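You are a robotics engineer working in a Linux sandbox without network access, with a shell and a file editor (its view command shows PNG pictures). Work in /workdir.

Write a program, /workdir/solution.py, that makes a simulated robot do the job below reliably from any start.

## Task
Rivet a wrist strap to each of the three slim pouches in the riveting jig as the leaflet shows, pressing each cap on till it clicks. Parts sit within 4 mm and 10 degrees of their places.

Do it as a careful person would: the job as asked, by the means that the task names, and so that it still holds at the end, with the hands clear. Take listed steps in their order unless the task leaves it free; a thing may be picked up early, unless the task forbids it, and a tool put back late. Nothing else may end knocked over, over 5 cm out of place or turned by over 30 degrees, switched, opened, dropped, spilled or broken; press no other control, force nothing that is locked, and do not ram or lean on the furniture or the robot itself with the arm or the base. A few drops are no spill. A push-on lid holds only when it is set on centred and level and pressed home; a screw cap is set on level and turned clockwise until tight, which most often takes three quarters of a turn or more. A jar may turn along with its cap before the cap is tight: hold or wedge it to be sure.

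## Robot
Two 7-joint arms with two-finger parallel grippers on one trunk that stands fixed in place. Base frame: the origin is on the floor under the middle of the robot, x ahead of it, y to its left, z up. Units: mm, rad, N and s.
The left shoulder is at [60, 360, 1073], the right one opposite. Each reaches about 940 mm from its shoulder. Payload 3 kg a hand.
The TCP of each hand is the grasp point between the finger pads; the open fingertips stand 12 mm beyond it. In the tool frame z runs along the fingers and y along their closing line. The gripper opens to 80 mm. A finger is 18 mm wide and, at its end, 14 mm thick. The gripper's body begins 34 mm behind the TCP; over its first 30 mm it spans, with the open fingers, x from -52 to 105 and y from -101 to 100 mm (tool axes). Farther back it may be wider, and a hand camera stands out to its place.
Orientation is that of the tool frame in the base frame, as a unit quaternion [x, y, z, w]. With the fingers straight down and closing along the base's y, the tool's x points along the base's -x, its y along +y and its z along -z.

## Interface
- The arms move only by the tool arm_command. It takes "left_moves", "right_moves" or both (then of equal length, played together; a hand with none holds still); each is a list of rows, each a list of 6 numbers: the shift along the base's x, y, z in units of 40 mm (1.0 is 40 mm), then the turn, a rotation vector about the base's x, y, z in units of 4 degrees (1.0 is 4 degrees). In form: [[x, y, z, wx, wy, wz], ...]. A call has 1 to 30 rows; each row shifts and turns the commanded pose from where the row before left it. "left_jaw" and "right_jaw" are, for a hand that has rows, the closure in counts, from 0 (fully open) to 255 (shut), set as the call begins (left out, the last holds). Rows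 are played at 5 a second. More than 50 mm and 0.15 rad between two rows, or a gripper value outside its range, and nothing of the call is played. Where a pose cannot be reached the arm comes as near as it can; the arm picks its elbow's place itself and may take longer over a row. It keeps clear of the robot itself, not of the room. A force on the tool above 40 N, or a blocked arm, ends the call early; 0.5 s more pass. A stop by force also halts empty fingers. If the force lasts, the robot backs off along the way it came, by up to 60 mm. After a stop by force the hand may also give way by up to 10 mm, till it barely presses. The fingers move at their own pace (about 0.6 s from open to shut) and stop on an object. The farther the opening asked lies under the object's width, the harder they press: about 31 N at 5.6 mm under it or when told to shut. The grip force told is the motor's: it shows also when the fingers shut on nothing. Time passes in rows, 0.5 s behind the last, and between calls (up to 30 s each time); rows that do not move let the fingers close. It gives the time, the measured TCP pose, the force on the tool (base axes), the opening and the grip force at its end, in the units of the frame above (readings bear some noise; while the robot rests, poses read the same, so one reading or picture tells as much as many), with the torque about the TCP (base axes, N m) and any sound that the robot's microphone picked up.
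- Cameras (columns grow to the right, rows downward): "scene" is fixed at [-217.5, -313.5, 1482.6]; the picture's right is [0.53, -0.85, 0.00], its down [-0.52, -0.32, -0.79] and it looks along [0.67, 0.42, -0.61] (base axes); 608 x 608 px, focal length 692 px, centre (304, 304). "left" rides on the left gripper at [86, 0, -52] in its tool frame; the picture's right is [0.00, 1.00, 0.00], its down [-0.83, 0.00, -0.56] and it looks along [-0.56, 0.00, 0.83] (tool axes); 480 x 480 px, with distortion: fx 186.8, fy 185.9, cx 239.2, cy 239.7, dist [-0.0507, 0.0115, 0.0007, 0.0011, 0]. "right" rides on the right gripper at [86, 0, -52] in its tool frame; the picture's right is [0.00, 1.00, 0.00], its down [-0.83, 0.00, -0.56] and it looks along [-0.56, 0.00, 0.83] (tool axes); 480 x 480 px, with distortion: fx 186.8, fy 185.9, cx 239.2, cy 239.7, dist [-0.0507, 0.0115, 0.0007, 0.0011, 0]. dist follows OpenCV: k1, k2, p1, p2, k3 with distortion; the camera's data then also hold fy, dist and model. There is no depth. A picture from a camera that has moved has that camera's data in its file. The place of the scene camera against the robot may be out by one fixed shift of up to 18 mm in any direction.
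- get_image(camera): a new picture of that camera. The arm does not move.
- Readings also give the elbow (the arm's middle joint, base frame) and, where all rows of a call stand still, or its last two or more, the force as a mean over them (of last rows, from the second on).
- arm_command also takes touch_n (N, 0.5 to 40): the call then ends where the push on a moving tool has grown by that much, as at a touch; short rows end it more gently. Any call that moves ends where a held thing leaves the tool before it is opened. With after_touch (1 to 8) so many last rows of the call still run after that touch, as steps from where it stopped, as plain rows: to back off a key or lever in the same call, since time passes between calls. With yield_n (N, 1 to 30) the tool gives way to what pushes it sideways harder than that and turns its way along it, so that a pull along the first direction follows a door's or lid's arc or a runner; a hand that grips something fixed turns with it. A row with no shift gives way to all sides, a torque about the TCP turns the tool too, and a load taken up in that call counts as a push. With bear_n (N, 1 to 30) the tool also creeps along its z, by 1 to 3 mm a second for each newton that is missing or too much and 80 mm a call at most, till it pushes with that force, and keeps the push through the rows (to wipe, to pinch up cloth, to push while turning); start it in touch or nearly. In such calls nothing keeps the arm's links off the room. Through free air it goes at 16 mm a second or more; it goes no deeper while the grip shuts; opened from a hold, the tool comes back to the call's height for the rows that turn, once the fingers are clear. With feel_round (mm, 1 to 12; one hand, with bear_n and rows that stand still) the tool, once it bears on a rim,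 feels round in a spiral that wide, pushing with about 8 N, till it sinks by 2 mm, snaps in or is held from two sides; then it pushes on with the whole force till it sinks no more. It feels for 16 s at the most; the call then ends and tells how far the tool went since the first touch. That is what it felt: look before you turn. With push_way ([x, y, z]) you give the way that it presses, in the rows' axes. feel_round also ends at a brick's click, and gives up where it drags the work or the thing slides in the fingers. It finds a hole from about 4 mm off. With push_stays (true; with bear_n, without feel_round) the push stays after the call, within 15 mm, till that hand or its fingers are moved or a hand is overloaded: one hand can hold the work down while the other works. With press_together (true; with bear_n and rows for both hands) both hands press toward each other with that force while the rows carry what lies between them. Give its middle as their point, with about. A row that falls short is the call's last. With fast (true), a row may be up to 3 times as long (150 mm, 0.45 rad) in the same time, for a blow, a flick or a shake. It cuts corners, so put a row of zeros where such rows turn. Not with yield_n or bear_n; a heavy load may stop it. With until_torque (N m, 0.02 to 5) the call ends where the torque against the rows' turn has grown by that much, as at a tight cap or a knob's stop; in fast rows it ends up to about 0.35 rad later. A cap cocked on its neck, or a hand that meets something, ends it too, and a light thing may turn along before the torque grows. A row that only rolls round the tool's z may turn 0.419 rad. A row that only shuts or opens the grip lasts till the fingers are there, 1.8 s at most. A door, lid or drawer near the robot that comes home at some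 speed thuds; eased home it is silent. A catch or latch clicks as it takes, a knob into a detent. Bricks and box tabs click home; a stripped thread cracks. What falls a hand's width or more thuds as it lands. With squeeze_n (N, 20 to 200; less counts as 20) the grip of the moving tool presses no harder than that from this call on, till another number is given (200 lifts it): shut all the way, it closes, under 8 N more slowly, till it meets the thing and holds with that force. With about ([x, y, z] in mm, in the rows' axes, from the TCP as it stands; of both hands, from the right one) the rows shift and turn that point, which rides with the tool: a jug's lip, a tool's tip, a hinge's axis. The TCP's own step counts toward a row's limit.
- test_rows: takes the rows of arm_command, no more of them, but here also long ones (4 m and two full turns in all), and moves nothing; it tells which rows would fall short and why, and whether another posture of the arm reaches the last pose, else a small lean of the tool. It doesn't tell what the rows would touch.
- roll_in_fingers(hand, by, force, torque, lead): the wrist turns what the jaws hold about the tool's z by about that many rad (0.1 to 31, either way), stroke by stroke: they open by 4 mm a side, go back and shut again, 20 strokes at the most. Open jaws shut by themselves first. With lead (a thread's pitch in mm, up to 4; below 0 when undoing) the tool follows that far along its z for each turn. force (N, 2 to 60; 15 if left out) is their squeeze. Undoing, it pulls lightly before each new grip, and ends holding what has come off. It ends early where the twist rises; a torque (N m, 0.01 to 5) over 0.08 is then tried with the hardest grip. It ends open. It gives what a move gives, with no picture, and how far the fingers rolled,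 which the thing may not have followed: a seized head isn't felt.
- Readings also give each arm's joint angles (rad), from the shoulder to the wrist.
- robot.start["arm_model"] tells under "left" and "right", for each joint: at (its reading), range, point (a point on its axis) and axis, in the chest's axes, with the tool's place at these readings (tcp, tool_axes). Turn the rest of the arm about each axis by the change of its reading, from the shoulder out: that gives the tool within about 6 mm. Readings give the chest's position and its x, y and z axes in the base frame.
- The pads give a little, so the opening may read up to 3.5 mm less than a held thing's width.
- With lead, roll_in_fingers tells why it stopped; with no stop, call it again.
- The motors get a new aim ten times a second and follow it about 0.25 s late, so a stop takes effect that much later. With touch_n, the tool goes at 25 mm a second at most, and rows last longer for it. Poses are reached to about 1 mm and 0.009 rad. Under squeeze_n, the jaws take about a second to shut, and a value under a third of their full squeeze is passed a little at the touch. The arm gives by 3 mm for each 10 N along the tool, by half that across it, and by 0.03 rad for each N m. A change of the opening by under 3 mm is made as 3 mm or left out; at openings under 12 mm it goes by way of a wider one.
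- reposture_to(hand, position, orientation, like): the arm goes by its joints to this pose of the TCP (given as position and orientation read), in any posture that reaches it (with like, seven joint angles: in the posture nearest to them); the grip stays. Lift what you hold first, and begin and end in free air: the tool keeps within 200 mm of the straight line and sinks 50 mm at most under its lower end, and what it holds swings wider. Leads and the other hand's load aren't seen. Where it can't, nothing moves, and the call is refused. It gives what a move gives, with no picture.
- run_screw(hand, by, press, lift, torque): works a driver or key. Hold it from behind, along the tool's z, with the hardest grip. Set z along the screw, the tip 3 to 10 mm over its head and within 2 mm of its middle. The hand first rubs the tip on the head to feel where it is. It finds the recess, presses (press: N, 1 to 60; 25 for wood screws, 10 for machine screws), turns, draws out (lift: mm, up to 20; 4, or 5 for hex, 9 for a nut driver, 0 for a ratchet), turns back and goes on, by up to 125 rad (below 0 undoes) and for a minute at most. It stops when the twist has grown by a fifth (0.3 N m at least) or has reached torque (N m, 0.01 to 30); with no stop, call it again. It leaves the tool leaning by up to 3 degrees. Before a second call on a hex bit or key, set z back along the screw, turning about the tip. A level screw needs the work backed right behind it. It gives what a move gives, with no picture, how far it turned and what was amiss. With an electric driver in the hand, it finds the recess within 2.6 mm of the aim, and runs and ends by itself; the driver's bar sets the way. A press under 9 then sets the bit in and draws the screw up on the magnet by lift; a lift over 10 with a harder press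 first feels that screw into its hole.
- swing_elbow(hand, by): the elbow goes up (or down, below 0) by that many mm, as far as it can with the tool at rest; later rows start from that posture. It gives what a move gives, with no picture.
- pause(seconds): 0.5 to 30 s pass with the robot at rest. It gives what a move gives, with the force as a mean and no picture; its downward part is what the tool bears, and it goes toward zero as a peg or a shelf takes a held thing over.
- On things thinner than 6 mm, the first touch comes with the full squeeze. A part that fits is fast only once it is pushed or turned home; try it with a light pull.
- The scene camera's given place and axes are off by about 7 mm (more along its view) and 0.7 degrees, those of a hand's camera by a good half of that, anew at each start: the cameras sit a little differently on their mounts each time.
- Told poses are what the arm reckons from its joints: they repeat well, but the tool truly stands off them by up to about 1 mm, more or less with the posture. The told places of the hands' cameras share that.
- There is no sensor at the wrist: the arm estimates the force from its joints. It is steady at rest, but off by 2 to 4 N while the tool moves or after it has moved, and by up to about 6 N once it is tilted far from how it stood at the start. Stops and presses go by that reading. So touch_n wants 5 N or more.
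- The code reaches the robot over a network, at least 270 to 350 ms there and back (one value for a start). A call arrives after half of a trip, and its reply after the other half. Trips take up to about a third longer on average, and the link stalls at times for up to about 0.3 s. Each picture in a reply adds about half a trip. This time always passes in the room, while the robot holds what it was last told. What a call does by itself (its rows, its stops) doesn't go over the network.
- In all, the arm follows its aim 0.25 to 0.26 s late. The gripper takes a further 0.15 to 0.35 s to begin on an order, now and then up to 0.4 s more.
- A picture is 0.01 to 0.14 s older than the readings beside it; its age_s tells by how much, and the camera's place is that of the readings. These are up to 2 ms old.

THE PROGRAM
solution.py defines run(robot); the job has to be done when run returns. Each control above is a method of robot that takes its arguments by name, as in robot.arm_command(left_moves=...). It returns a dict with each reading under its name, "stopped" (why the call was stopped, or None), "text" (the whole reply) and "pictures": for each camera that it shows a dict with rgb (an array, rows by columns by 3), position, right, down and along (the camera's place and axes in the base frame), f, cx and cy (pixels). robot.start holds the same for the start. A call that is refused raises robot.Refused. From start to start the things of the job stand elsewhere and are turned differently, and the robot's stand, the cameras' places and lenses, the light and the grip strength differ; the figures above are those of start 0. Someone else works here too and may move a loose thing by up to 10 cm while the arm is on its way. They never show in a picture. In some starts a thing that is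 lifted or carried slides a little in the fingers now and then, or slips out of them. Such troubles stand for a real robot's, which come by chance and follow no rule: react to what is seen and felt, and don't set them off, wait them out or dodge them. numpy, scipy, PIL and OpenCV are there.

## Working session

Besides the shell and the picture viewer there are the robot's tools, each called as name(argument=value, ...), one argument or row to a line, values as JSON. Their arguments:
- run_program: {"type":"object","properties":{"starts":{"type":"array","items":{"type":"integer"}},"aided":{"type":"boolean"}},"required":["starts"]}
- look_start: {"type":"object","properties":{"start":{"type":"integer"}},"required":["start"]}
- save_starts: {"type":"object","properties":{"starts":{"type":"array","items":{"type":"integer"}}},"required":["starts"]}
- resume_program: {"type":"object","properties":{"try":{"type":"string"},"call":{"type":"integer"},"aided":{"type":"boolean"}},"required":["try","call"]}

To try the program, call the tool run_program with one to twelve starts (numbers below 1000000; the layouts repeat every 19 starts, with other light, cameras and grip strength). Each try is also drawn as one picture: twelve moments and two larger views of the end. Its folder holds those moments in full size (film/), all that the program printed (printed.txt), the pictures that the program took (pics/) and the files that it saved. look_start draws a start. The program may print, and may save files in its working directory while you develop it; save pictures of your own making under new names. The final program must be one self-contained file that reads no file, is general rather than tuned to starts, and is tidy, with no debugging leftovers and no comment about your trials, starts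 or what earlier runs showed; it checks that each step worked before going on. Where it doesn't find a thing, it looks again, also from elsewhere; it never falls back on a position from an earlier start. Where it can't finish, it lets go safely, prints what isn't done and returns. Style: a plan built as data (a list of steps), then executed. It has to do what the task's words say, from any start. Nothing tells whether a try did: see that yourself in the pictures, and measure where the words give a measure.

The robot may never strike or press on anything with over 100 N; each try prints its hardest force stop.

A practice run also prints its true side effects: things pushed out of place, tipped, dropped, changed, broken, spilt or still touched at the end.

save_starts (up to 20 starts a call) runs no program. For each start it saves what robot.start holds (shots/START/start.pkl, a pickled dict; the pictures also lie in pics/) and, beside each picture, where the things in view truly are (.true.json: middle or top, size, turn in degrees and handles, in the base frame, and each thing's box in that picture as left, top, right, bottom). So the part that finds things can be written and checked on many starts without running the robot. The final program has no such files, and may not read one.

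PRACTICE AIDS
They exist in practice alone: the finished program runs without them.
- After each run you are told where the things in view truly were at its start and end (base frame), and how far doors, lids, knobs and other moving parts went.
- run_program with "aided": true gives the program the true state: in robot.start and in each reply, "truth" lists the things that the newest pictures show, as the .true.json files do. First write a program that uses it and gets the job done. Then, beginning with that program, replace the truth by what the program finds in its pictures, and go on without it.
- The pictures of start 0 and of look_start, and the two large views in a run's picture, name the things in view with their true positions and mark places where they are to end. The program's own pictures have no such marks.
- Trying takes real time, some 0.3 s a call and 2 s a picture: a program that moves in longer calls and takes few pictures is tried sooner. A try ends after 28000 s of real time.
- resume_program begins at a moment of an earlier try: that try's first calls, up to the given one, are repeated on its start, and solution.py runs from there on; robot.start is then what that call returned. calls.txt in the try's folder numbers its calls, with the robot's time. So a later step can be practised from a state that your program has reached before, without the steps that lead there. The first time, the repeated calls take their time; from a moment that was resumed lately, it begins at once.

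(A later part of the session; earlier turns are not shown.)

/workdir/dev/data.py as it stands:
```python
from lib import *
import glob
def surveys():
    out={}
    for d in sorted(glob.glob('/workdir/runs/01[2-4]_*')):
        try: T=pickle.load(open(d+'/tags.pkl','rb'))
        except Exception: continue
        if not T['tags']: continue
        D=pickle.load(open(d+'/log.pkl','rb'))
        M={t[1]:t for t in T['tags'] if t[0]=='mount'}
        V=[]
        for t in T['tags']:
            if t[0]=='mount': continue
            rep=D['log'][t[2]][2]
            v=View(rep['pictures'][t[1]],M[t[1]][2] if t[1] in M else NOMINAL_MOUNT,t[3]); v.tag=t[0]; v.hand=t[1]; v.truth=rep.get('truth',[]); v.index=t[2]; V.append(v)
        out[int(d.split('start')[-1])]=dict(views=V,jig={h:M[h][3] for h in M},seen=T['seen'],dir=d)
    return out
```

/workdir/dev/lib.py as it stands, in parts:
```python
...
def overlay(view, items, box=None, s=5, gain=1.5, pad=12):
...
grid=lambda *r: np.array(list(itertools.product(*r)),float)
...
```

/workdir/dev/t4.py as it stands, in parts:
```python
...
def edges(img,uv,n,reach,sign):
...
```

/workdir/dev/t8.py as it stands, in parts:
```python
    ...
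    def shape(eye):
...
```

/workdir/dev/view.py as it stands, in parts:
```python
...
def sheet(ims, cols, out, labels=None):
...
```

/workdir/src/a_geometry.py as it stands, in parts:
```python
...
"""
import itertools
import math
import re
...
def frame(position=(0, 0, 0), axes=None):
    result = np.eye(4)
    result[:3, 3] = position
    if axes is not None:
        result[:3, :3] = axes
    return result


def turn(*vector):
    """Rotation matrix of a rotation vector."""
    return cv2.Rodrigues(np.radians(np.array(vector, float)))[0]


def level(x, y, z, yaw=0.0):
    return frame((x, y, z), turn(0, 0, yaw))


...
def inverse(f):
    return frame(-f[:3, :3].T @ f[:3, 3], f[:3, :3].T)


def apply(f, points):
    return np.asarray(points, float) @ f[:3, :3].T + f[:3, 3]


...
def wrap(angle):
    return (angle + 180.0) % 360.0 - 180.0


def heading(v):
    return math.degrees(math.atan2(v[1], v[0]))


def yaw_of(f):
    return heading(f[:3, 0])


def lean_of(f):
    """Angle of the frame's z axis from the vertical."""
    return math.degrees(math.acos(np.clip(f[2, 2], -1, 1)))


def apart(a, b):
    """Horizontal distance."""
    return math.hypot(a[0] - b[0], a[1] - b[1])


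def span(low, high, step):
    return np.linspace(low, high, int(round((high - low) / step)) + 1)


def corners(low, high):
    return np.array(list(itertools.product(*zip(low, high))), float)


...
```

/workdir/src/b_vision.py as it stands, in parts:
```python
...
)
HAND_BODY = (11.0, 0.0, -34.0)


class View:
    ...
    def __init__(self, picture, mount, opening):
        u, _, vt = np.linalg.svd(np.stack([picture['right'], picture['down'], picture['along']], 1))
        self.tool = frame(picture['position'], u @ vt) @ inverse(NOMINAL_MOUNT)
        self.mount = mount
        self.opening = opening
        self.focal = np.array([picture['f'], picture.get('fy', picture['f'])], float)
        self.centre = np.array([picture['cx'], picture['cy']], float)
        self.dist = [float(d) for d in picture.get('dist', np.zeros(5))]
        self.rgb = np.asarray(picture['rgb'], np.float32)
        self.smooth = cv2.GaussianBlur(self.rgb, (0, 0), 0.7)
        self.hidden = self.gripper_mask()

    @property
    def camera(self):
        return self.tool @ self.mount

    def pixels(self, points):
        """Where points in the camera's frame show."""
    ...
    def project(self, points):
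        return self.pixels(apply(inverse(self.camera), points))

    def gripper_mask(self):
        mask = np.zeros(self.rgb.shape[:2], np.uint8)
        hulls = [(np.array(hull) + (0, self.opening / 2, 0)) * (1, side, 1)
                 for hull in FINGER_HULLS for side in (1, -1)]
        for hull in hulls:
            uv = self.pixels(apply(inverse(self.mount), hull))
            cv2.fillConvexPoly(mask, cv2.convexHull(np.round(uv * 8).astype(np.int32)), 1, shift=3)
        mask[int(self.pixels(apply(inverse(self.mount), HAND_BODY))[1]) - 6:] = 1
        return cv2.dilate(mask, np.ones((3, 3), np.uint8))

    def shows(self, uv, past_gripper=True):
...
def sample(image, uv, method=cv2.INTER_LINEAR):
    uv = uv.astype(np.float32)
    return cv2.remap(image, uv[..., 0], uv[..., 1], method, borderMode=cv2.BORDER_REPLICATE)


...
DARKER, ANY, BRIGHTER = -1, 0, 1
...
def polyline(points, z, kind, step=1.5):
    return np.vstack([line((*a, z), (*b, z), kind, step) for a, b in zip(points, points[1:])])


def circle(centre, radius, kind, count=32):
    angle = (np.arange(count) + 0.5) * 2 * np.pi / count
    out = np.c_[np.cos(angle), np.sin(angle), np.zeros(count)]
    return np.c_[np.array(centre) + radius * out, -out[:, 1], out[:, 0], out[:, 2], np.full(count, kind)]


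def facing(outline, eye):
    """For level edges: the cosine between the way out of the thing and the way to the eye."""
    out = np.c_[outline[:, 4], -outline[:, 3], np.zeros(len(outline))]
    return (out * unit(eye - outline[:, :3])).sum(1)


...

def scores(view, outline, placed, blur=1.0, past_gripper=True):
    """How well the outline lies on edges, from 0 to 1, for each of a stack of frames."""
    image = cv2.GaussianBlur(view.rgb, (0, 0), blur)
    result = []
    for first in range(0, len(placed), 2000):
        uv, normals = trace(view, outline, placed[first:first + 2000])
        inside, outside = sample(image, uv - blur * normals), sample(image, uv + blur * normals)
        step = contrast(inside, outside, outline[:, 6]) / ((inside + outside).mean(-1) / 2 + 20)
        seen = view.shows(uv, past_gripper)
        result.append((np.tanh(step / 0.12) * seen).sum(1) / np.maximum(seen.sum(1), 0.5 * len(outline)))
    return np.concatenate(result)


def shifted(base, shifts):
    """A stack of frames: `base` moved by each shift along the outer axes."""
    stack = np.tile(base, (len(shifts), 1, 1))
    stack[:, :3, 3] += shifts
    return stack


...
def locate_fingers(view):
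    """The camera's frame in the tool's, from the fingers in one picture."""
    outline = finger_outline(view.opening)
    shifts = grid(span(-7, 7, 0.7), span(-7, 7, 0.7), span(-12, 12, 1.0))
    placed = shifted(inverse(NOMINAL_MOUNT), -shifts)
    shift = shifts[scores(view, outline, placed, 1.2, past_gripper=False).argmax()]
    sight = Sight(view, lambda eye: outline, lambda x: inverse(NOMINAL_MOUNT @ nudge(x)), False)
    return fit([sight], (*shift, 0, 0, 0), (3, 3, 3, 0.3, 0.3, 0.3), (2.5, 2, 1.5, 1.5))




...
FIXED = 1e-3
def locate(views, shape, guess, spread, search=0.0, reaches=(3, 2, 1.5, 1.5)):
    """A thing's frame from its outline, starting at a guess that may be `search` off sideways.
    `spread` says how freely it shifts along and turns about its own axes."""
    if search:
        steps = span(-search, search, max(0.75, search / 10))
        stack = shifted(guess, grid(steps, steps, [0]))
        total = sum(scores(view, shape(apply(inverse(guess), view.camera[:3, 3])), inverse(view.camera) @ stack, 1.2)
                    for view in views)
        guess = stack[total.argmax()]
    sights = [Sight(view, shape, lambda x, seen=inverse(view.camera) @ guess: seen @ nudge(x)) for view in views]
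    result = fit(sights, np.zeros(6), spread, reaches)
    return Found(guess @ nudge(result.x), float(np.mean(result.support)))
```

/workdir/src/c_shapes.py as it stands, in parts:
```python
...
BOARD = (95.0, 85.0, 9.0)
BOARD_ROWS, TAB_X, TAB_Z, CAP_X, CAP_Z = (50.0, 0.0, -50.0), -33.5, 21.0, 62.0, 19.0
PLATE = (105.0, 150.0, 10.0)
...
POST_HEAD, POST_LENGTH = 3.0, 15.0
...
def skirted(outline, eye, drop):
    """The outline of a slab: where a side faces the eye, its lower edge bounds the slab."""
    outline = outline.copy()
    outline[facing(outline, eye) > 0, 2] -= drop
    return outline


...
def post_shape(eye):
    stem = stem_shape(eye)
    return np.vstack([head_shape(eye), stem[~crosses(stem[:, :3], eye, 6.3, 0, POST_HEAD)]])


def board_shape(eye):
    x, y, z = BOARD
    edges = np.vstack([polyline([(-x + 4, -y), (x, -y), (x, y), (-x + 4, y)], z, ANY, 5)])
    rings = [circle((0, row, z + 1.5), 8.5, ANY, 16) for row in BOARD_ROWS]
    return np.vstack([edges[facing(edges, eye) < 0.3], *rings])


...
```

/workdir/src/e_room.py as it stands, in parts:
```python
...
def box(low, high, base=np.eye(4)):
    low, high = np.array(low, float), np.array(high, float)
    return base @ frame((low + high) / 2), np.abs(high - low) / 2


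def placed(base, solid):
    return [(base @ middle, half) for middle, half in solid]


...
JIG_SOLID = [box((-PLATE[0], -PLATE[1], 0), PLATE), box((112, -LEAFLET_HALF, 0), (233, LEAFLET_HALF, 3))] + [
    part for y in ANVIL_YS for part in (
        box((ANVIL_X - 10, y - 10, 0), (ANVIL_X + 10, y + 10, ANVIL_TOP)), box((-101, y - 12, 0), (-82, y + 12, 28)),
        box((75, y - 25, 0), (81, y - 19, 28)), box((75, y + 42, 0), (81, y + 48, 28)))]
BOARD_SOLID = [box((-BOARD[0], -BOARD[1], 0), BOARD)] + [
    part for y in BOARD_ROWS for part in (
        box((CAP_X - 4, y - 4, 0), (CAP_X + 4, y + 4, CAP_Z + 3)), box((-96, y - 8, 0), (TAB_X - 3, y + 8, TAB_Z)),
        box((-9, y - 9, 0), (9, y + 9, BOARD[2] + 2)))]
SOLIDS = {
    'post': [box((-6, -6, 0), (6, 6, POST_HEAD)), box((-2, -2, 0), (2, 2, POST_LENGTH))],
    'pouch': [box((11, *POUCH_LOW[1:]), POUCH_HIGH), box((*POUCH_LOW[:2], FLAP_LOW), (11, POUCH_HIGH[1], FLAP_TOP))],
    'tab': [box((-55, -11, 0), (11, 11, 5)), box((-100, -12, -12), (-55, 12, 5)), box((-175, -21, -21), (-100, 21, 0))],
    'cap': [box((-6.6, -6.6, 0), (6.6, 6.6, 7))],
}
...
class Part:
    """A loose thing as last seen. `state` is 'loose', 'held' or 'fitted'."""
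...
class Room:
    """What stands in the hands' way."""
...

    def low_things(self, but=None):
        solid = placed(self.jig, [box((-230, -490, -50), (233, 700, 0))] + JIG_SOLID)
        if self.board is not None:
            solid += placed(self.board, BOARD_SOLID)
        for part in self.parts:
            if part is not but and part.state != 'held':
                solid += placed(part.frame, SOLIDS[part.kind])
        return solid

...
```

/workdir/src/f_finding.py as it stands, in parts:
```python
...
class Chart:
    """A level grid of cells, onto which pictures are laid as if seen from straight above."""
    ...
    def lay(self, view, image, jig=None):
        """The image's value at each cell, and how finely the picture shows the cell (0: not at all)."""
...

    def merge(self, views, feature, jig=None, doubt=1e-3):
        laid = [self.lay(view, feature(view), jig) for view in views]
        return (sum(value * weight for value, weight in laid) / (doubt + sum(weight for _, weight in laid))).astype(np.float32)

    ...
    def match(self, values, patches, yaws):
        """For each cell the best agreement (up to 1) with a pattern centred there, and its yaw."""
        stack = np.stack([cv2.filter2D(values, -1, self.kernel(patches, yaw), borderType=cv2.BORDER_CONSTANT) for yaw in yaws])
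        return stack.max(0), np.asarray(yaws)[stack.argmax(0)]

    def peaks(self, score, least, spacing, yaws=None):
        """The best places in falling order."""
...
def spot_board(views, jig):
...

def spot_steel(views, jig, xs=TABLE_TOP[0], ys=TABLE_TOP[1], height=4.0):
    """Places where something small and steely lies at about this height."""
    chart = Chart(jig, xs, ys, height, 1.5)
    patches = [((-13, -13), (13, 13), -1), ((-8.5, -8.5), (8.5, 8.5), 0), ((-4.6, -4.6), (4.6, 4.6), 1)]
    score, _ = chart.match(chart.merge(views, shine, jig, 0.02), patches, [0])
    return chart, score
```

```bash
cd /workdir/dev && cat > t14.py <<'E'
from data import *
S=surveys()
pickle.dump(None,open('/tmp/x','wb'))
done=set()
for s,d in sorted(S.items(),key=lambda k:k[0]%19):
    if s%19 in done: continue
    done.add(s%19)
    jig=d['jig']['right']; J=jig[:3,3]
    b=[t for t in d['seen'] if 'board' in t['name']][0]
    f=lambda t:tuple(int(round(v)) for v in np.array(t['centre'][:2])-J[:2])
    print(s%19,'s',s,'jig',J[:2].round(),'board',f(b),b['yaw']+90,'posts',[(f(t),int(t['centre'][2]),t['tilt']) for t in d['seen'] if 'post' in t['name']])
    print('      pouch',[(f(t),int(wrap(t['yaw']+180))) for t in d['seen'] if 'pouch' in t['name']])
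E
python t14.py
```

```text
0 s 19 jig [465. 265.] board (-59, -303) 4.0 posts [((-176, -149), 747, 0), ((127, -389), 747, 0), ((33, -314), 756, 0)]
      pouch [((-12, 222), 5), ((57, 323), -4), ((-74, 468), -123)]
1 s 20 jig [466. 215.] board (-4, -294) 0.0 posts [((184, -364), 747, 0), ((-152, -48), 747, 0), ((22, -448), 747, 0)]
      pouch [((-51, 228), -8), ((47, 317), 1), ((-67, 507), 4)]
2 s 2 jig [466.  65.] board (-45, -337) 15.0 posts [((-24, -226), 744, 109), ((128, -344), 747, 0), ((-140, -277), 756, 0)]
      pouch [((124, 283), 17), ((-97, 278), 174), ((-35, 445), -8)]
3 s 22 jig [466. 114.] board (24, -304) 0.0 posts [((157, -358), 747, 0), ((-190, -311), 747, 0), ((16, -179), 747, 0)]
      pouch [((-77, 222), -11), ((70, 329), -15), ((-17, 483), 16)]
4 s 23 jig [465.  65.] board (-30, -310) 5.0 posts [((-84, -430), 747, 0), ((-22, -187), 747, 0), ((78, -244), 744, 109)]
      pouch [((-38, 223), -8), ((124, 337), -9), ((-111, 439), -4)]
5 s 5 jig [466. 116.] board (3, -318) -3.0 posts [((99, -442), 747, 0), ((53, -219), 744, 109), ((-160, -140), 747, 0)]
      pouch [((16, 207), 0), ((127, 336), 6), ((93, 470), 106)]
6 s 6 jig [516. 164.] board (24, -304) 0.0 posts [((193, -241), 747, 0), ((-10, -431), 747, 0), ((34, -425), 747, 0)]
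      pouch [((-63, 215), 13), ((-69, 330), 10), ((-81, 453), 153)]
7 s 26 jig [516.  66.] board (29, -337) -2.0 posts [((76, -207), 747, 0), ((17, -187), 747, 0), ((56, -311), 756, 0)]
      pouch [((-12, 211), 5), ((-89, 433), -69), ((124, 452), -29)]
8 s 27 jig [465. 166.] board (-8, -306) 3.0 posts [((-23, -179), 747, 0), ((9, -448), 747, 0), ((119, -295), 747, 0)]
      pouch [((19, 213), 0), ((32, 343), -147), ((11, 497), 19)]
9 s 9 jig [615. 116.] board (-57, -283) -6.0 posts [((-169, 9), 747, 0), ((78, -381), 747, 0), ((194, -254), 747, 0)]
      pouch [((8, 237), 11), ((102, 378), -78), ((-87, 403), 71)]
10 s 29 jig [567. 164.] board (48, -344) -12.0 posts [((-150, -392), 747, 0), ((-17, -180), 747, 0), ((145, -327), 756, 0)]
      pouch [((-78, 225), 176), ((-90, 347), 13), ((112, 385), -111)]
11 s 11 jig [517. 115.] board (-94, -317) 6.0 posts [((-64, -236), 756, 0), ((13, -265), 744, 109), ((65, -193), 747, 0)]
      pouch [((-36, 227), 13), ((124, 329), 6), ((60, 461), -128)]
12 s 12 jig [517. 216.] board (-44, -276) 17.0 posts [((40, -409), 747, 0), ((-107, -445), 747, 0), ((-57, -210), 756, 0)]
      pouch [((11, 230), 4), ((16, 332), 16), ((76, 475), 41)]
13 s 13 jig [517.  65.] board (23, -305) 0.0 posts [((-130, -405), 747, 0), ((105, -448), 747, 0), ((-171, -20), 747, 0)]
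      pouch [((-36, 235), 10), ((-21, 339), -9), ((111, 469), 170)]
14 s 14 jig [466. 114.] board (-21, -338) 0.0 posts [((180, -298), 747, 0), ((12, -368), 756, 0), ((145, -340), 747, 0)]
      pouch [((-56, 224), 10), ((97, 322), 176), ((-81, 497), -162)]
15 s 15 jig [466. 166.] board (-52, -271) -12.0 posts [((-51, -175), 749, 40), ((90, -317), 747, 0), ((139, -288), 747, 0)]
      pouch [((-114, 237), -170), ((105, 300), 170), ((71, 398), 3)]
16 s 16 jig [467. 216.] board (-60, -269) 7.0 posts [((87, -244), 747, 0), ((159, -383), 747, 0), ((88, -386), 747, 0)]
      pouch [((-65, 230), 0), ((24, 316), -12), ((65, 462), -161)]
17 s 17 jig [516. 167.] board (24, -307) 0.0 posts [((49, -206), 744, 109), ((29, -185), 747, 0), ((41, -439), 747, 0)]
      pouch [((-42, 218), 166), ((-17, 320), 1), ((55, 453), -6)]
18 s 18 jig [566. 266.] board (-33, -325) -5.0 posts [((166, -292), 747, 0), ((57, -357), 756, 0), ((35, -185), 747, 0)]
      pouch [((-71, 224), -6), ((-104, 335), -9), ((24, 502), -111)]
```

```bash
cd /workdir && python - <<'E'
import re
p='src/b_vision.py'; s=open(p).read()
s=s.replace("""        self.smooth = cv2.GaussianBlur(self.rgb, (0, 0), 0.7)
        self.hidden = self.gripper_mask()
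""","""        self.smooth, self.blurred = (cv2.GaussianBlur(self.rgb, (0, 0), blur) for blur in (0.7, BLUR))
        self.hidden = self.gripper_mask()
""")
s=s.replace("""HAND_BODY = (11.0, 0.0, -34.0)
""","""HAND_BODY = (11.0, 0.0, -34.0)
BLUR = 1.1
""")
s=s.replace("""    def gripper_mask(self):
        mask = np.zeros(self.rgb.shape[:2], np.uint8)
        hulls = [(np.array(hull) + (0, self.opening / 2, 0)) * (1, side, 1)
                 for hull in FINGER_HULLS for side in (1, -1)]
        for hull in hulls:
            uv = self.pixels(apply(inverse(self.mount), hull))
            cv2.fillConvexPoly(mask, cv2.convexHull(np.round(uv * 8).astype(np.int32)), 1, shift=3)
        mask[int(self.pixels(apply(inverse(self.mount), HAND_BODY))[1]) - 6:] = 1
        return cv2.dilate(mask, np.ones((3, 3), np.uint8))
""","""    def cover(self, hulls):
        \"\"\"Mask of the pixels that these convex things take up.\"\"\"
        mask = np.zeros(self.rgb.shape[:2], np.uint8)
        for hull in hulls:
            seen = apply(inverse(self.camera), hull)
            if (np.hypot(seen[:, 0], seen[:, 1]) < 2.5 * seen[:, 2]).all():
                cv2.fillConvexPoly(mask, cv2.convexHull(np.round(self.pixels(seen) * 8).astype(np.int32)), 1, shift=3)
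        return cv2.dilate(mask, np.ones((3, 3), np.uint8))

    def gripper_mask(self):
        mask = self.cover(apply(self.tool, (np.array(hull) + (0, self.opening / 2, 0)) * (1, side, 1))
                          for hull in FINGER_HULLS for side in (1, -1))
        mask[int(self.project(apply(self.tool, HAND_BODY))[1]) - 7:] = 1
        return mask

    def without(self, solid):
        \"\"\"The same view with the boxes of a solid left out of it.\"\"\"
        view = copy.copy(self)
        view.hidden = self.hidden | self.cover(apply(middle, corners(-half, half)) for middle, half in solid)
        return view
""")
s=s.replace("""def scores(view, outline, placed, blur=1.0, past_gripper=True):""","""def scores(view, outline, placed, past_gripper=True):""")
s=s.replace("""    image = cv2.GaussianBlur(view.rgb, (0, 0), blur)
    result = []""","""    result = []""")
s=s.replace("sample(image, uv - blur * normals), sample(image, uv + blur * normals)","sample(view.blurred, uv - BLUR * normals), sample(view.blurred, uv + BLUR * normals)")
s=s.replace("placed, 1.2, past_gripper=False)","placed, past_gripper=False)").replace("inverse(view.camera) @ stack, 1.2)","inverse(view.camera) @ stack)")
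s=s.replace("\n\n\n\nFound = ","\n\nFound = ")
open(p,'w').write(s)
p='src/a_geometry.py'; s=open(p).read()
s=s.replace("import itertools\n","import copy\nimport itertools\n")
open(p,'w').write(s)
E
cd dev && cat > t15.py <<'E'
from data import *
S=surveys(); ims=[]; lab=[]
for s,d in sorted(S.items(),key=lambda k:k[0]%19):
    jig=d['jig']['right']; V=[v for v in d['views'] if v.tag=='survey']
    b=spot_board(V,jig)[0]
    near_=sorted(V,key=lambda v:apart(v.camera[:3,3]+(60,0,0),b.frame[:3,3]))[:4]
    f=locate(near_,board_shape,b.frame,(3,3,FIXED,FIXED,FIXED,2),0,(5,4,3,2,1.5))
    caps=np.array([t['centre'] for t in d['seen'] if 'cap' in t['name']])
    L=apply(inverse(f.frame),caps); L=L[np.argsort(-L[:,1])]
    print(s,round(f.support,2),(inverse(b.frame)@f.frame)[:2,3],round(yaw_of(f.frame),1),L[:,:2].ravel())
    if s in (19,2): 
        for v in near_[:2]:
            pl=inverse(v.camera)@f.frame
            ims.append(overlay(v,[(board_shape(inverse(pl)[:3,3]),pl)],None,640,1.3))
sheet(ims,2,'a.png')
E
python t15.py
```

```text
19 0.56 [-0.98 -0.21] 3.7 [ 63.64  49.91  63.43  -0.18  63.29 -49.27]
20 0.59 [ 1.6  -1.43] -0.1 [ 62.01  49.74  62.05  -0.26  62.1  -50.26]
2 0.62 [-0.58  0.35] 15.3 [ 62.3   49.58  62.16  -0.15  62.98 -50.14]
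21 0.54 [ 0.27 -0.27] 15.4 [ 63.22  51.19  63.73   0.23  63.54 -49.5 ]
22 0.67 [ 2.39 -0.29] -0.0 [ 62.46  51.73  62.48   1.73  62.51 -48.27]
23 0.61 [-0.62  0.5 ] 5.1 [ 63.88  49.84  63.38  -0.32  63.88 -50.56]
4 0.56 [-0.3  -0.07] 5.1 [ 62.4   51.04  61.92   0.88  62.44 -49.36]
5 0.61 [ 0.73 -0.39] -2.8 [ 61.76  49.69  62.22  -0.35  62.68 -50.39]
6 0.54 [ 2.15 -0.19] -0.3 [ 63.    51.49  63.28   1.49  63.56 -48.51]
26 0.68 [ 2.63 -0.75] -2.1 [ 62.04  48.91  61.83  -1.13  62.62 -51.14]
27 0.59 [ 0.22 -0.6 ] 2.6 [ 63.78  48.8   63.49  -1.24  63.21 -51.28]
9 0.56 [ 1.27 -0.23] -5.8 [ 62.95  50.05  63.07  -0.2   63.19 -50.45]
29 0.66 [-0.93 -0.21] -12.4 [ 61.26  51.14  61.98   1.13  61.73 -49.09]
11 0.67 [-0.13 -0.18] 5.6 [ 61.65  50.98  61.77   0.73  61.89 -49.52]
12 0.66 [-0.43 -0.58] 16.8 [ 61.57  50.1   61.06   0.1   61.52 -50.18]
13 0.64 [2.37 0.1 ] -0.2 [ 61.47  49.99  61.63  -0.01  61.8  -50.01]
14 0.63 [ 1.56 -1.44] -0.2 [ 63.05  50.99  62.26   0.99  62.47 -49.01]
15 0.55 [-0.65 -0.28] -12.4 [ 61.47  49.14  62.26  -0.87  62.08 -51.09]
16 0.66 [-0.81 -0.84] 6.9 [ 61.29  49.76  61.37   0.39  61.33 -49.97]
17 0.69 [ 1.92 -0.18] 0.0 [ 62.15  48.6   62.12  -1.4   62.09 -51.4 ]
18 0.63 [-1.   -0.05] -4.8 [ 62.15  49.3   62.32  -0.86  62.4  -50.02]
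```

View /workdir/tmp/a.png

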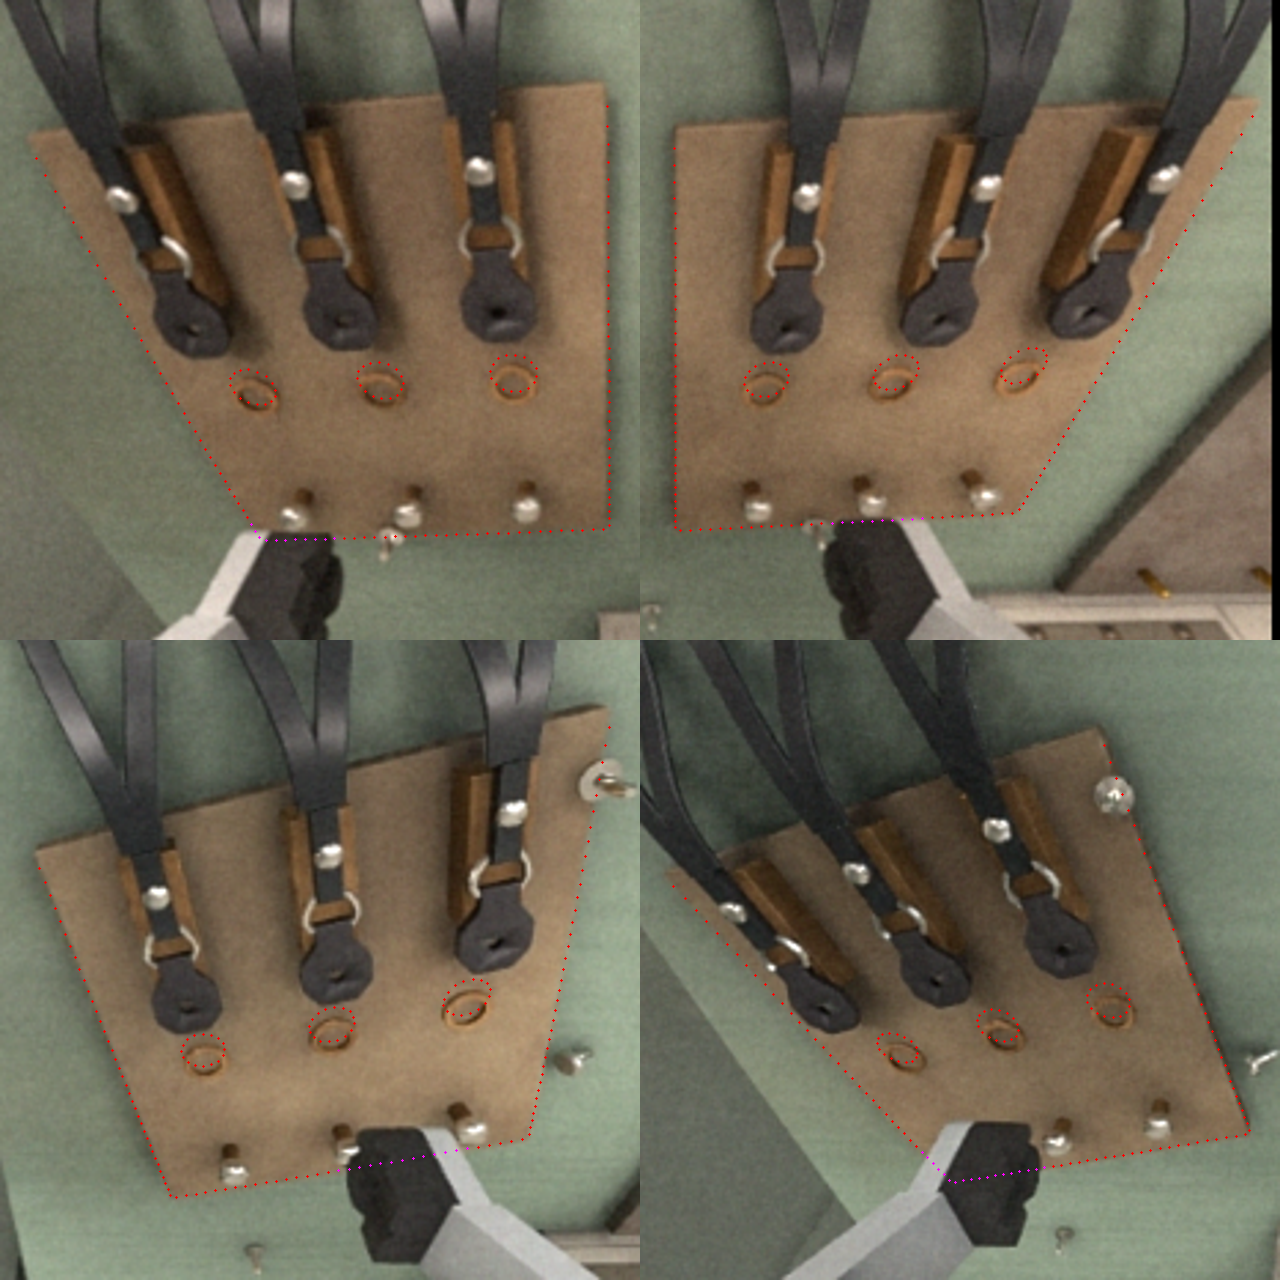

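```bash
cd /workdir && python - <<'E'
p='src/c_shapes.py'; s=open(p).read()
s=s.replace("""    edges = np.vstack([polyline([(-x + 4, -y), (x, -y), (x, y), (-x + 4, y)], z, ANY, 5)])
    rings = [circle((0, row, z + 1.5), 8.5, ANY, 16) for row in BOARD_ROWS]
    return np.vstack([edges[facing(edges, eye) < 0.3], *rings])""","""    edges = polyline([(-x, -y), (x, -y), (x, y), (-x, y), (-x, -y)], z, ANY, 5)
    return skirted(edges, eye, z)""")
s=s.replace("-33.5, 21.0, 62.0, 19.0","-33.5, 21.0, 62.3, 19.0")
open(p,'w').write(s)
p='src/e_room.py'; s=open(p).read()
s=s.replace("box((-9, y - 9, 0), (9, y + 9, BOARD[2] + 2))","box((-6, y - 9, 0), (12, y + 9, BOARD[2] + 2))")
s=s.replace("""    def low_things(self, but=None):""","""    def floor(self, points):
        \"\"\"Height of the table, the board or the jig's plate under each point.\"\"\"
        height = np.full(np.shape(points)[:-1], self.table)
        for base, size in ((self.jig, PLATE), (self.board, BOARD)):
            if base is not None:
                height = np.where((np.abs(apply(inverse(base), points)[..., :2]) < size[:2]).all(-1), self.table + size[2], height)
        return height

    def low_things(self, but=None):""")
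open(p,'w').write(s)
p='src/f_finding.py'; s=open(p).read()
s=s[:s.index("def spot_steel")]+'''def spot_steel(views, room, xs, ys):
    """Places where something small and steely lies that is not a known thing."""
    chart = Chart(room.jig, xs, ys, 0.0, 1.5)
    chart.points[..., 2] = room.floor(chart.points) + 4
    patches = [((-13, -13), (13, 13), -1), ((-8.5, -8.5), (8.5, 8.5), 0), ((-4.6, -4.6), (4.6, 4.6), 1)]
    score, _ = chart.match(chart.merge(views, shine, room.jig, 0.02, -1), patches, [0])
    return chart.peaks(score, 0.15, 14)


LYING_LEAN = 109.0


def resting_post(place, lean, azimuth):
    """Frame of a post with its middle over a place on the floor and its stem leaning toward an azimuth."""
    axes = turn(0, 0, azimuth) @ turn(0, lean, 0)
    lowest = apply(frame(axes=axes), [(6, 0, 0), (6, 0, POST_HEAD), (2, 0, POST_LENGTH)])[:, 2].min()
    return frame(place - axes[:, 2] * (4, 4, 0) - (0, 0, lowest), axes)


def settle_post(views, place, search=4.0):
    """How a post near this place on the floor stands, leans or lies."""
    poses = [(0, 0)] + list(itertools.product((20, 40, 60, LYING_LEAN), span(0, 345, 15)))
    steps = span(-search, search, 1.0)
    ranked = []
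    for lean, azimuth in poses:
        guess = resting_post(place, lean, azimuth)
        stack = shifted(guess, grid(steps, steps, [0]))
        total = sum(scores(view, post_shape(apply(inverse(guess), view.camera[:3, 3])), inverse(view.camera) @ stack) for view in views)
        ranked.append((total.max() / len(views), lean, stack[total.argmax()]))
    return ranked
'''
s=s.replace("""    def merge(self, views, feature, jig=None, doubt=1e-3):
        laid = [self.lay(view, feature(view), jig) for view in views]
        return (sum(value * weight for value, weight in laid) / (doubt + sum(weight for _, weight in laid))).astype(np.float32)""","""    def merge(self, views, feature, jig=None, doubt=1e-3, unseen=0):
        laid = [self.lay(view, feature(view), jig) for view in views] + [(unseen, doubt)]
        return (sum(value * weight for value, weight in laid) / sum(weight for _, weight in laid)).astype(np.float32)""")
open(p,'w').write(s)
E
cd dev && cat >> data.py <<'E'
def make_room(d):
    jig=d['jig']['right']; V=[v for v in d['views'] if v.tag=='survey']
    room=Room(jig); b=spot_board(V,jig)[0]
    room.board=locate(V,board_shape,b.frame,(3,3,FIXED,FIXED,FIXED,2),0,(5,4,3,2,1.5)).frame
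    for y in BOARD_ROWS:
        room.parts+=[Part('cap',room.board@level(CAP_X,y,CAP_Z)),Part('tab',room.board@level(TAB_X,y,TAB_Z))]
    return room,V
def fixtures(room):
    solid=placed(room.jig,JIG_SOLID[1:])+placed(room.board,[b for k,b in enumerate(BOARD_SOLID[1:]) if k%3<2])
    for p in room.parts: solid+=placed(p.frame,SOLIDS[p.kind])
    return solid
E
cat > t16.py <<'E'
from data import *
import time
S=surveys(); ims=[]; lab=[]
for s,d in sorted(S.items(),key=lambda k:k[0]%19):
    room,V=make_room(d); t0=time.time()
    M=[v.without(fixtures(room)) for v in V]
    C=spot_steel(M,room,(-230,230),(-490,100))
    posts=[t for t in d['seen'] if 'post' in t['name']]
    out=[]
    for c in C[:8]:
        e=min(apart(c.frame[:3,3],t['centre']) for t in posts)
        out.append(f"{'*' if e<9 else ''}{c.support:.2f}"+(f'({e:.0f})' if e<9 else str(tuple(int(x) for x in apply(inverse(room.jig),c.frame[:3,3])[:2]))))
    print(s,' '.join(out),round(time.time()-t0,1))
E
python t16.py
```

```text
19 *0.79(2) *0.79(1) 0.63(133, -208) *0.62(1) 0.52(-225, -89) 0.50(-225, -65) 0.42(224, -280) 0.41(-222, -398) 0.2
20 *0.85(2) *0.76(1) *0.69(0) 0.63(132, -208) 0.47(95, -145) 0.43(95, -112) 0.43(212, -112) 0.42(-224, -251) 0.2
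2 *0.70(1) *0.64(0) 0.53(133, -208) *0.51(2) 0.40(-172, -421) 0.39(-225, -56) 0.39(-225, -220) 0.37(-223, -242) 0.2
21 *0.74(2) *0.72(0) 0.60(131, -208) *0.56(1) 0.54(-224, -218) 0.51(-168, -420) 0.47(-225, -70) 0.47(-225, -50) 0.2
22 *0.81(3) *0.79(2) *0.74(1) 0.60(-224, -224) 0.57(129, -208) 0.54(-225, -41) 0.49(-99, -116) 0.44(-227, -64) 0.2
23 *0.79(1) *0.77(3) 0.59(-225, -35) 0.56(133, -206) 0.53(-70, -4) *0.52(1) 0.50(-65, -86) 0.47(92, -145) 0.2
4 *0.75(0) *0.64(0) 0.57(131, -208) 0.53(-223, -244) 0.52(-223, -220) 0.47(-225, -48) 0.45(-225, -28) 0.41(-225, -74) 0.2
5 *0.73(1) *0.67(2) 0.57(-225, -230) 0.56(-224, -251) *0.55(2) 0.53(133, -208) 0.50(-224, -391) 0.46(-225, -63) 0.2
6 *0.68(1) *0.62(2) *0.61(3) 0.59(131, -208) 0.42(-225, -216) 0.40(-225, -231) 0.39(-222, -391) 0.38(146, -208) 0.2
26 *0.82(0) *0.80(1) 0.63(128, -208) *0.59(1) 0.52(-225, -35) 0.45(-71, -4) 0.44(-65, -86) 0.41(224, -308) 0.2
27 *0.80(2) *0.79(2) *0.63(2) 0.63(130, -208) 0.58(-225, -236) 0.55(-225, -52) 0.46(-226, -75) 0.44(92, -143) 0.2
9 *0.78(1) *0.77(2) *0.70(2) 0.53(144, -206) 0.42(-101, -115) 0.42(96, -145) 0.40(92, -56) 0.40(-101, -23) 0.2
29 *0.90(0) *0.79(1) 0.57(134, -207) 0.47(-225, -233) *0.44(1) 0.41(224, -302) 0.41(-101, -116) 0.40(224, -275) 0.2
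11 *0.77(0) *0.72(1) 0.55(134, -208) 0.54(-225, -47) 0.53(-227, -352) *0.47(1) 0.46(-225, -242) 0.45(-101, -115) 0.2
12 *0.75(1) *0.72(2) *0.65(1) 0.60(135, -206) 0.51(-225, -70) 0.42(-101, -115) 0.42(32, -145) 0.41(151, -205) 0.2
13 *0.85(1) *0.84(0) *0.66(2) 0.57(-225, -236) 0.56(131, -206) 0.52(-71, -4) 0.47(-227, -79) 0.47(-65, -86) 0.2
14 *0.75(2) *0.74(3) *0.66(1) 0.59(133, -208) 0.46(-225, -61) 0.46(-225, -41) 0.45(-225, -79) 0.42(92, -145) 0.2
15 *0.75(1) *0.74(1) 0.62(-225, -56) 0.58(137, -206) 0.43(-189, -244) *0.43(2) 0.42(32, -145) 0.40(38, -482) 0.2
16 *0.80(1) *0.76(1) *0.73(0) 0.60(132, -208) 0.48(-227, -67) 0.44(32, -145) 0.43(-221, -367) 0.41(147, -205) 0.2
17 *0.77(3) *0.68(3) 0.59(130, -208) 0.46(-222, -398) *0.46(4) 0.40(-221, -219) 0.38(-222, -238) 0.36(145, -208) 0.2
18 *0.75(1) *0.74(1) *0.62(0) 0.58(133, -207) 0.42(-224, -230) 0.41(-224, -406) 0.40(-219, -389) 0.39(224, -446) 0.2
```

```bash
cd /workdir && python - <<'E'
p='src/f_finding.py'; s=open(p).read()
s=s[:s.index("def settle_post")]+'''def best_views(views, place, count):
    """The views that show a place from nearest by."""
    ring = place + 9 * circle((0, 0, 0.5), 1, ANY, 6)[:, :3]
    clear = [view for view in views if view.shows(view.project(ring)).all() and apply(inverse(view.camera), place)[2] > 20]
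    return sorted(clear, key=lambda view: np.linalg.norm(view.camera[:3, 3] - place))[:count]


def settle_post(views, place, search=4.0):
    """How a post near this place on the floor stands, leans or lies."""
    steps = span(-search, search, 1.0)
    results = []
    for lean, azimuths, spread in ((0, [0], FIXED), (40, span(0, 340, 20), 10), (LYING_LEAN, span(0, 345, 15), FIXED)):
        ranked = []
        for azimuth in azimuths:
            guess = resting_post(place, lean, azimuth)
            stack = shifted(guess, grid(steps, steps, [0]))
            total = sum(scores(view, post_shape(apply(inverse(guess), view.camera[:3, 3])), inverse(view.camera) @ stack) for view in views)
            ranked.append((total.max() / len(views), stack[total.argmax()]))
        score, guess = max(ranked, key=lambda entry: entry[0])
        found = locate(views, post_shape, guess, (1.5, 1.5, 1.5 if lean else FIXED, 10 if lean else FIXED, spread, FIXED), 0, (2, 1.5, 1.5))
        results.append((score, found))
    return results
'''
open(p,'w').write(s)
E
cd dev && cat > t17.py <<'E'
from data import *
import time
S=surveys(); ims=[]; lab=[]
for s,d in sorted(S.items(),key=lambda k:k[0]%19):
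    room,V=make_room(d); t0=time.time()
    M=[v.without(fixtures(room)) for v in V]
    C=spot_steel(M,room,(-215,225),(-485,100))
    posts=[t for t in d['seen'] if 'post' in t['name']]
    out=[]
    for c in C[:6]:
        t=min(posts,key=lambda t:apart(c.frame[:3,3],t['centre'])); e=apart(c.frame[:3,3],t['centre'])
        place=c.frame[:3,3]-(0,0,4); W=best_views(V,place,3)
        if not W: out.append('none'); continue
        R=settle_post(W,place)
        out.append(f"{'*%d'%t['tilt'] if e<9 else ''}[{len(W)}] "+' '.join(f"{int(100*a)}/{int(100*f.support)}" for a,f in R))
    print(s,' | '.join(out),round(time.time()-t0,1))
E
python t17.py
```

```text
19 *0[2] 62/59 51/41 52/41 | *0[3] 63/66 60/55 60/47 | [3] 55/39 58/38 57/44 | *0[3] 77/69 67/56 68/50 | [3] 48/32 55/31 54/35 | [2] 40/28 47/36 39/21 1.4
20 *0[2] 64/80 59/57 54/40 | *0[3] 73/77 59/65 57/49 | *0[3] 59/68 51/43 45/38 | [3] 56/39 56/35 56/29 | [3] 54/29 58/43 58/48 | [3] 34/31 47/38 47/35 1.5
2 *0[3] 66/74 61/65 60/54 | *0[2] 83/85 71/51 68/45 | [3] 55/35 55/47 55/37 | *109[3] 72/48 69/47 70/54 | [2] 40/25 50/42 46/37 | [2] 38/17 36/24 44/22 1.3
21 *0[3] 63/70 51/51 50/41 | *0[2] 82/69 67/49 64/50 | [3] 55/30 54/40 56/35 | *109[3] 68/39 68/44 69/43 | [1] 32/27 38/28 41/25 | [2] 46/33 58/42 52/32 1.3
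22 *0[3] 66/79 59/60 59/47 | *0[3] 68/76 60/62 61/45 | *0[2] 81/90 67/59 65/39 | [3] 61/44 59/39 64/39 | [2] 44/36 60/49 54/35 | [3] 46/31 53/35 56/51 1.4
23 *0[3] 86/89 66/51 65/43 | *0[2] 67/66 62/62 59/47 | [3] 55/40 55/47 56/35 | [2] 37/21 52/28 53/37 | [2] 33/21 49/37 48/27 | *109[3] 72/44 71/48 80/54 1.3
4 *0[3] 86/74 65/50 64/37 | *0[2] 55/59 55/60 50/45 | [3] 54/35 55/43 54/38 | *109[3] 71/43 70/61 77/63 | [3] 46/30 57/37 54/32 | [2] 48/40 58/40 54/39 1.5
5 *0[2] 60/71 55/44 50/43 | *0[3] 59/63 56/52 58/53 | *109[3] 67/36 70/51 71/55 | [3] 57/23 56/39 55/35 | [3] 57/33 65/36 60/32 | [3] 58/31 59/35 59/36 1.5
6 *0[3] 60/60 48/46 50/40 | *0[3] 59/60 49/44 48/36 | *0[3] 72/67 69/66 62/45 | [3] 58/37 58/39 61/44 | [3] 48/25 53/35 53/33 | [2] 49/36 60/38 57/39 1.5
26 *0[3] 65/65 56/57 51/44 | *0[3] 78/85 64/62 65/56 | [3] 55/43 57/45 59/46 | *0[3] 76/75 63/52 63/46 | [2] 40/34 48/31 55/45 | [2] 35/33 48/47 46/33 1.4
27 *0[3] 64/80 56/61 59/53 | *0[3] 79/87 62/45 61/45 | *0[3] 64/66 49/47 51/39 | [3] 59/40 55/51 57/42 | [3] 52/29 57/39 56/42 | [2] 46/41 50/37 51/40 1.5
9 *0[3] 57/57 56/43 57/47 | *0[1] 86/96 77/75 67/56 | *0[3] 74/74 61/60 58/56 | [3] 47/18 52/34 51/31 | [3] 54/27 57/42 60/49 | [2] 48/31 62/44 55/38 1.3
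29 *0[2] 62/68 55/40 49/39 | *0[3] 75/94 60/62 60/49 | [3] 57/31 57/41 58/39 | *0[3] 76/86 66/68 69/52 | [2] 48/37 58/42 55/40 | [2] 33/24 42/35 42/20 1.3
11 *0[3] 62/71 52/38 52/38 | *0[3] 77/69 60/49 65/43 | [3] 55/39 55/43 55/36 | *109[3] 69/36 66/37 73/42 | [2] 50/31 61/41 55/36 | [3] 47/29 55/43 55/37 1.5
12 *0[3] 56/66 52/50 50/47 | *0[2] 52/60 51/48 47/43 | *0[3] 78/74 69/54 68/49 | [3] 58/44 58/45 57/31 | [3] 51/22 56/38 55/31 | [2] 52/35 64/37 59/43 1.4
13 *0[1] 70/81 65/62 56/38 | *0[2] 51/45 48/38 45/42 | *0[3] 49/45 49/56 55/53 | [3] 55/35 53/39 59/51 | [2] 36/25 51/24 52/34 | [2] 35/26 49/40 48/26 1.2
14 *0[3] 71/74 62/52 64/45 | *0[3] 63/59 56/44 61/41 | *0[3] 71/71 60/55 59/44 | [3] 54/32 54/37 57/32 | [3] 51/29 53/31 56/49 | [2] 46/34 59/37 53/33 1.4
15 *0[3] 70/70 60/60 63/45 | *0[3] 59/63 56/56 58/53 | [3] 58/33 58/44 58/37 | [3] 43/18 53/33 52/33 | *40[3] 62/46 73/62 71/62 | [2] 36/9 31/14 41/21 1.4
16 *0[3] 57/80 55/51 51/37 | *0[3] 59/74 56/57 55/54 | *0[3] 68/86 58/57 61/50 | [3] 58/37 60/43 58/35 | [2] 37/19 31/28 42/21 | [2] 48/39 60/27 55/36 1.4
17 *0[3] 62/74 53/52 54/49 | *0[3] 62/66 54/55 51/47 | [3] 61/30 60/40 66/44 | *109[3] 70/52 75/57 75/59 | [3] 48/27 53/41 54/39 | [3] 53/22 58/38 61/52 1.5
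18 *0[3] 64/67 54/64 55/42 | *0[3] 68/67 56/62 57/44 | *0[3] 80/86 72/60 74/52 | [3] 56/31 57/43 57/36 | [3] 31/28 46/34 42/32 | [3] 48/31 54/31 52/34 1.5
```

```bash
cd /workdir/dev && cat > t18.py <<'E'
from data import *
import time
S=surveys(); ims=[]; lab=[]
for s,d in sorted(S.items(),key=lambda k:k[0]%19):
    room,V=make_room(d); t0=time.time()
    posts=[t for t in d['seen'] if 'post' in t['name']]
    out=[]
    for t in posts:
        place=np.array(t['centre'],float); place[2]=room.floor(place) if t['centre'][2]>752 or t['tilt']==0 else room.table
        if t['centre'][2]>752: place[2]=room.table+9
        if t['centre'][2]<752: place[2]=room.table
        W=best_views([v for v in d['views'] if v.tag=='post'],place,3)
        if not W: out.append('none'); continue
        R=settle_post(W,place)
        out.append(f"*{t['tilt']}[{len(W)}] "+' '.join(f"{int(100*a)}/{int(100*f.support)}" for a,f in R))
        f=max(R,key=lambda r:r[1].support)[1]
        if t['tilt'] or f.support<.6:
            out[-1]+=f" lean {lean_of(f.frame):.0f} az {heading(f.frame[:3,2]):.0f} z {f.frame[2,3]-room.table:.1f} e {apply(f.frame,(0,0,7.5))-t['centre']}"
            for v in W:
                pl=inverse(v.camera)@f.frame
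                ims.append(overlay(v,[(post_shape(inverse(pl)[:3,3]),pl)],None,250,1.2,8)); lab.append(f"{s} {t['tilt']}")
    print(s,' | '.join(out))
sheet(ims[:30],6,'a.png',lab)
E
python t18.py
```

```text
19 *0[2] 67/65 53/49 56/45 | *0[3] 82/75 70/56 72/47 | *0[3] 76/70 61/49 64/46
20 *0[3] 84/82 68/53 64/42 | *0[2] 65/62 55/56 53/45 | *0[2] 67/63 63/48 54/54
2 *109[3] 67/41 71/44 74/57 lean 109 az 103 z 6.2 e [ 0.6   0.03 -1.01] | *0[3] 79/73 65/54 69/52 | *0[2] 79/65 70/60 68/50
21 *109[3] 63/37 63/34 72/42 lean 109 az 105 z 5.4 e [-0.48 -0.47 -1.72] | *0[3] 76/78 70/67 67/67 | *0[3] 81/75 64/48 64/46
22 *0[3] 83/67 63/56 67/43 | *0[2] 81/65 66/61 69/52 | *0[3] 67/60 56/46 53/47
23 *0[2] 66/60 51/41 51/38 | *0[3] 65/58 54/55 48/32 lean 0 az -85 z -0.0 e [-0.56  0.27 -0.14] | *109[3] 60/31 67/48 79/61 lean 109 az 12 z 6.3 e [-0.37  0.27 -0.77]
4 *0[3] 65/69 47/40 48/41 | *0[3] 78/74 55/42 51/35 | *109[3] 61/39 64/49 77/57 lean 109 az 1 z 6.9 e [ 0.68 -0.82 -0.56]
5 *0[1] 54/60 45/33 40/29 | *109[1] 74/32 68/66 80/71 lean 109 az -54 z 6.3 e [ 2.46 -6.84 -0.56] | none
6 *0[2] 66/76 74/63 63/49 | *0[3] 62/58 46/43 44/34 lean 0 az 129 z -0.0 e [-0.69 -0.52  0.27] | *0[3] 14/9 17/14 15/12 lean 40 az 141 z 4.2 e [-0.09 -1.6   2.75]
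26 *0[3] 86/70 64/54 61/45 | *0[3] 62/72 55/52 48/41 | *0[3] 74/70 56/46 54/45
27 *0[2] 67/80 55/51 52/44 | *0[3] 66/61 49/34 51/41 | *0[3] 73/78 55/39 52/48
9 *0[2] 65/81 53/54 50/35 | *0[2] 67/70 53/47 49/47 | *0[2] 70/70 58/57 52/36
29 *0[2] 70/86 63/55 54/52 | *0[3] 69/71 58/54 53/41 | *0[2] 78/61 67/67 66/41
11 *0[3] 92/63 65/43 63/35 | *109[3] 60/36 62/35 65/42 lean 109 az 12 z 6.7 e [ 1.29 -0.49 -0.26] | *0[3] 78/76 58/46 56/44
12 *0[3] 73/75 54/47 53/40 | *0[3] 68/73 52/45 51/39 | *0[3] 78/88 60/50 62/40
13 *0[3] 61/59 46/42 46/39 lean 0 az -20 z -0.0 e [ 1.05 -0.33 -0.02] | *0[3] 59/57 54/47 49/36 lean 0 az 129 z 0.0 e [ 1.24  0.29 -0.02] | *0[3] 63/50 49/46 47/33 lean 0 az 144 z 0.0 e [ 0.25  0.73 -0.02]
14 *0[3] 86/82 72/37 63/47 | *0[3] 79/76 56/37 52/30 | *0[3] 84/79 70/54 75/52
15 *40[3] 66/36 78/75 73/42 lean 39 az 108 z 3.4 e [0.91 0.65 0.11] | *0[3] 70/64 50/44 48/36 | *0[3] 75/72 58/50 54/39
16 *0[3] 77/80 59/39 58/43 | *0[3] 83/69 71/39 72/53 | *0[3] 59/69 49/36 42/30
17 *109[3] 66/37 75/50 71/54 lean 109 az -11 z 4.6 e [ 2.49 -1.41 -2.52] | *0[3] 65/68 64/52 53/45 | *0[3] 74/74 53/36 51/43
18 *0[3] 77/69 60/51 56/47 | *0[3] 77/74 62/48 63/44 | *0[3] 71/75 65/54 58/50
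```

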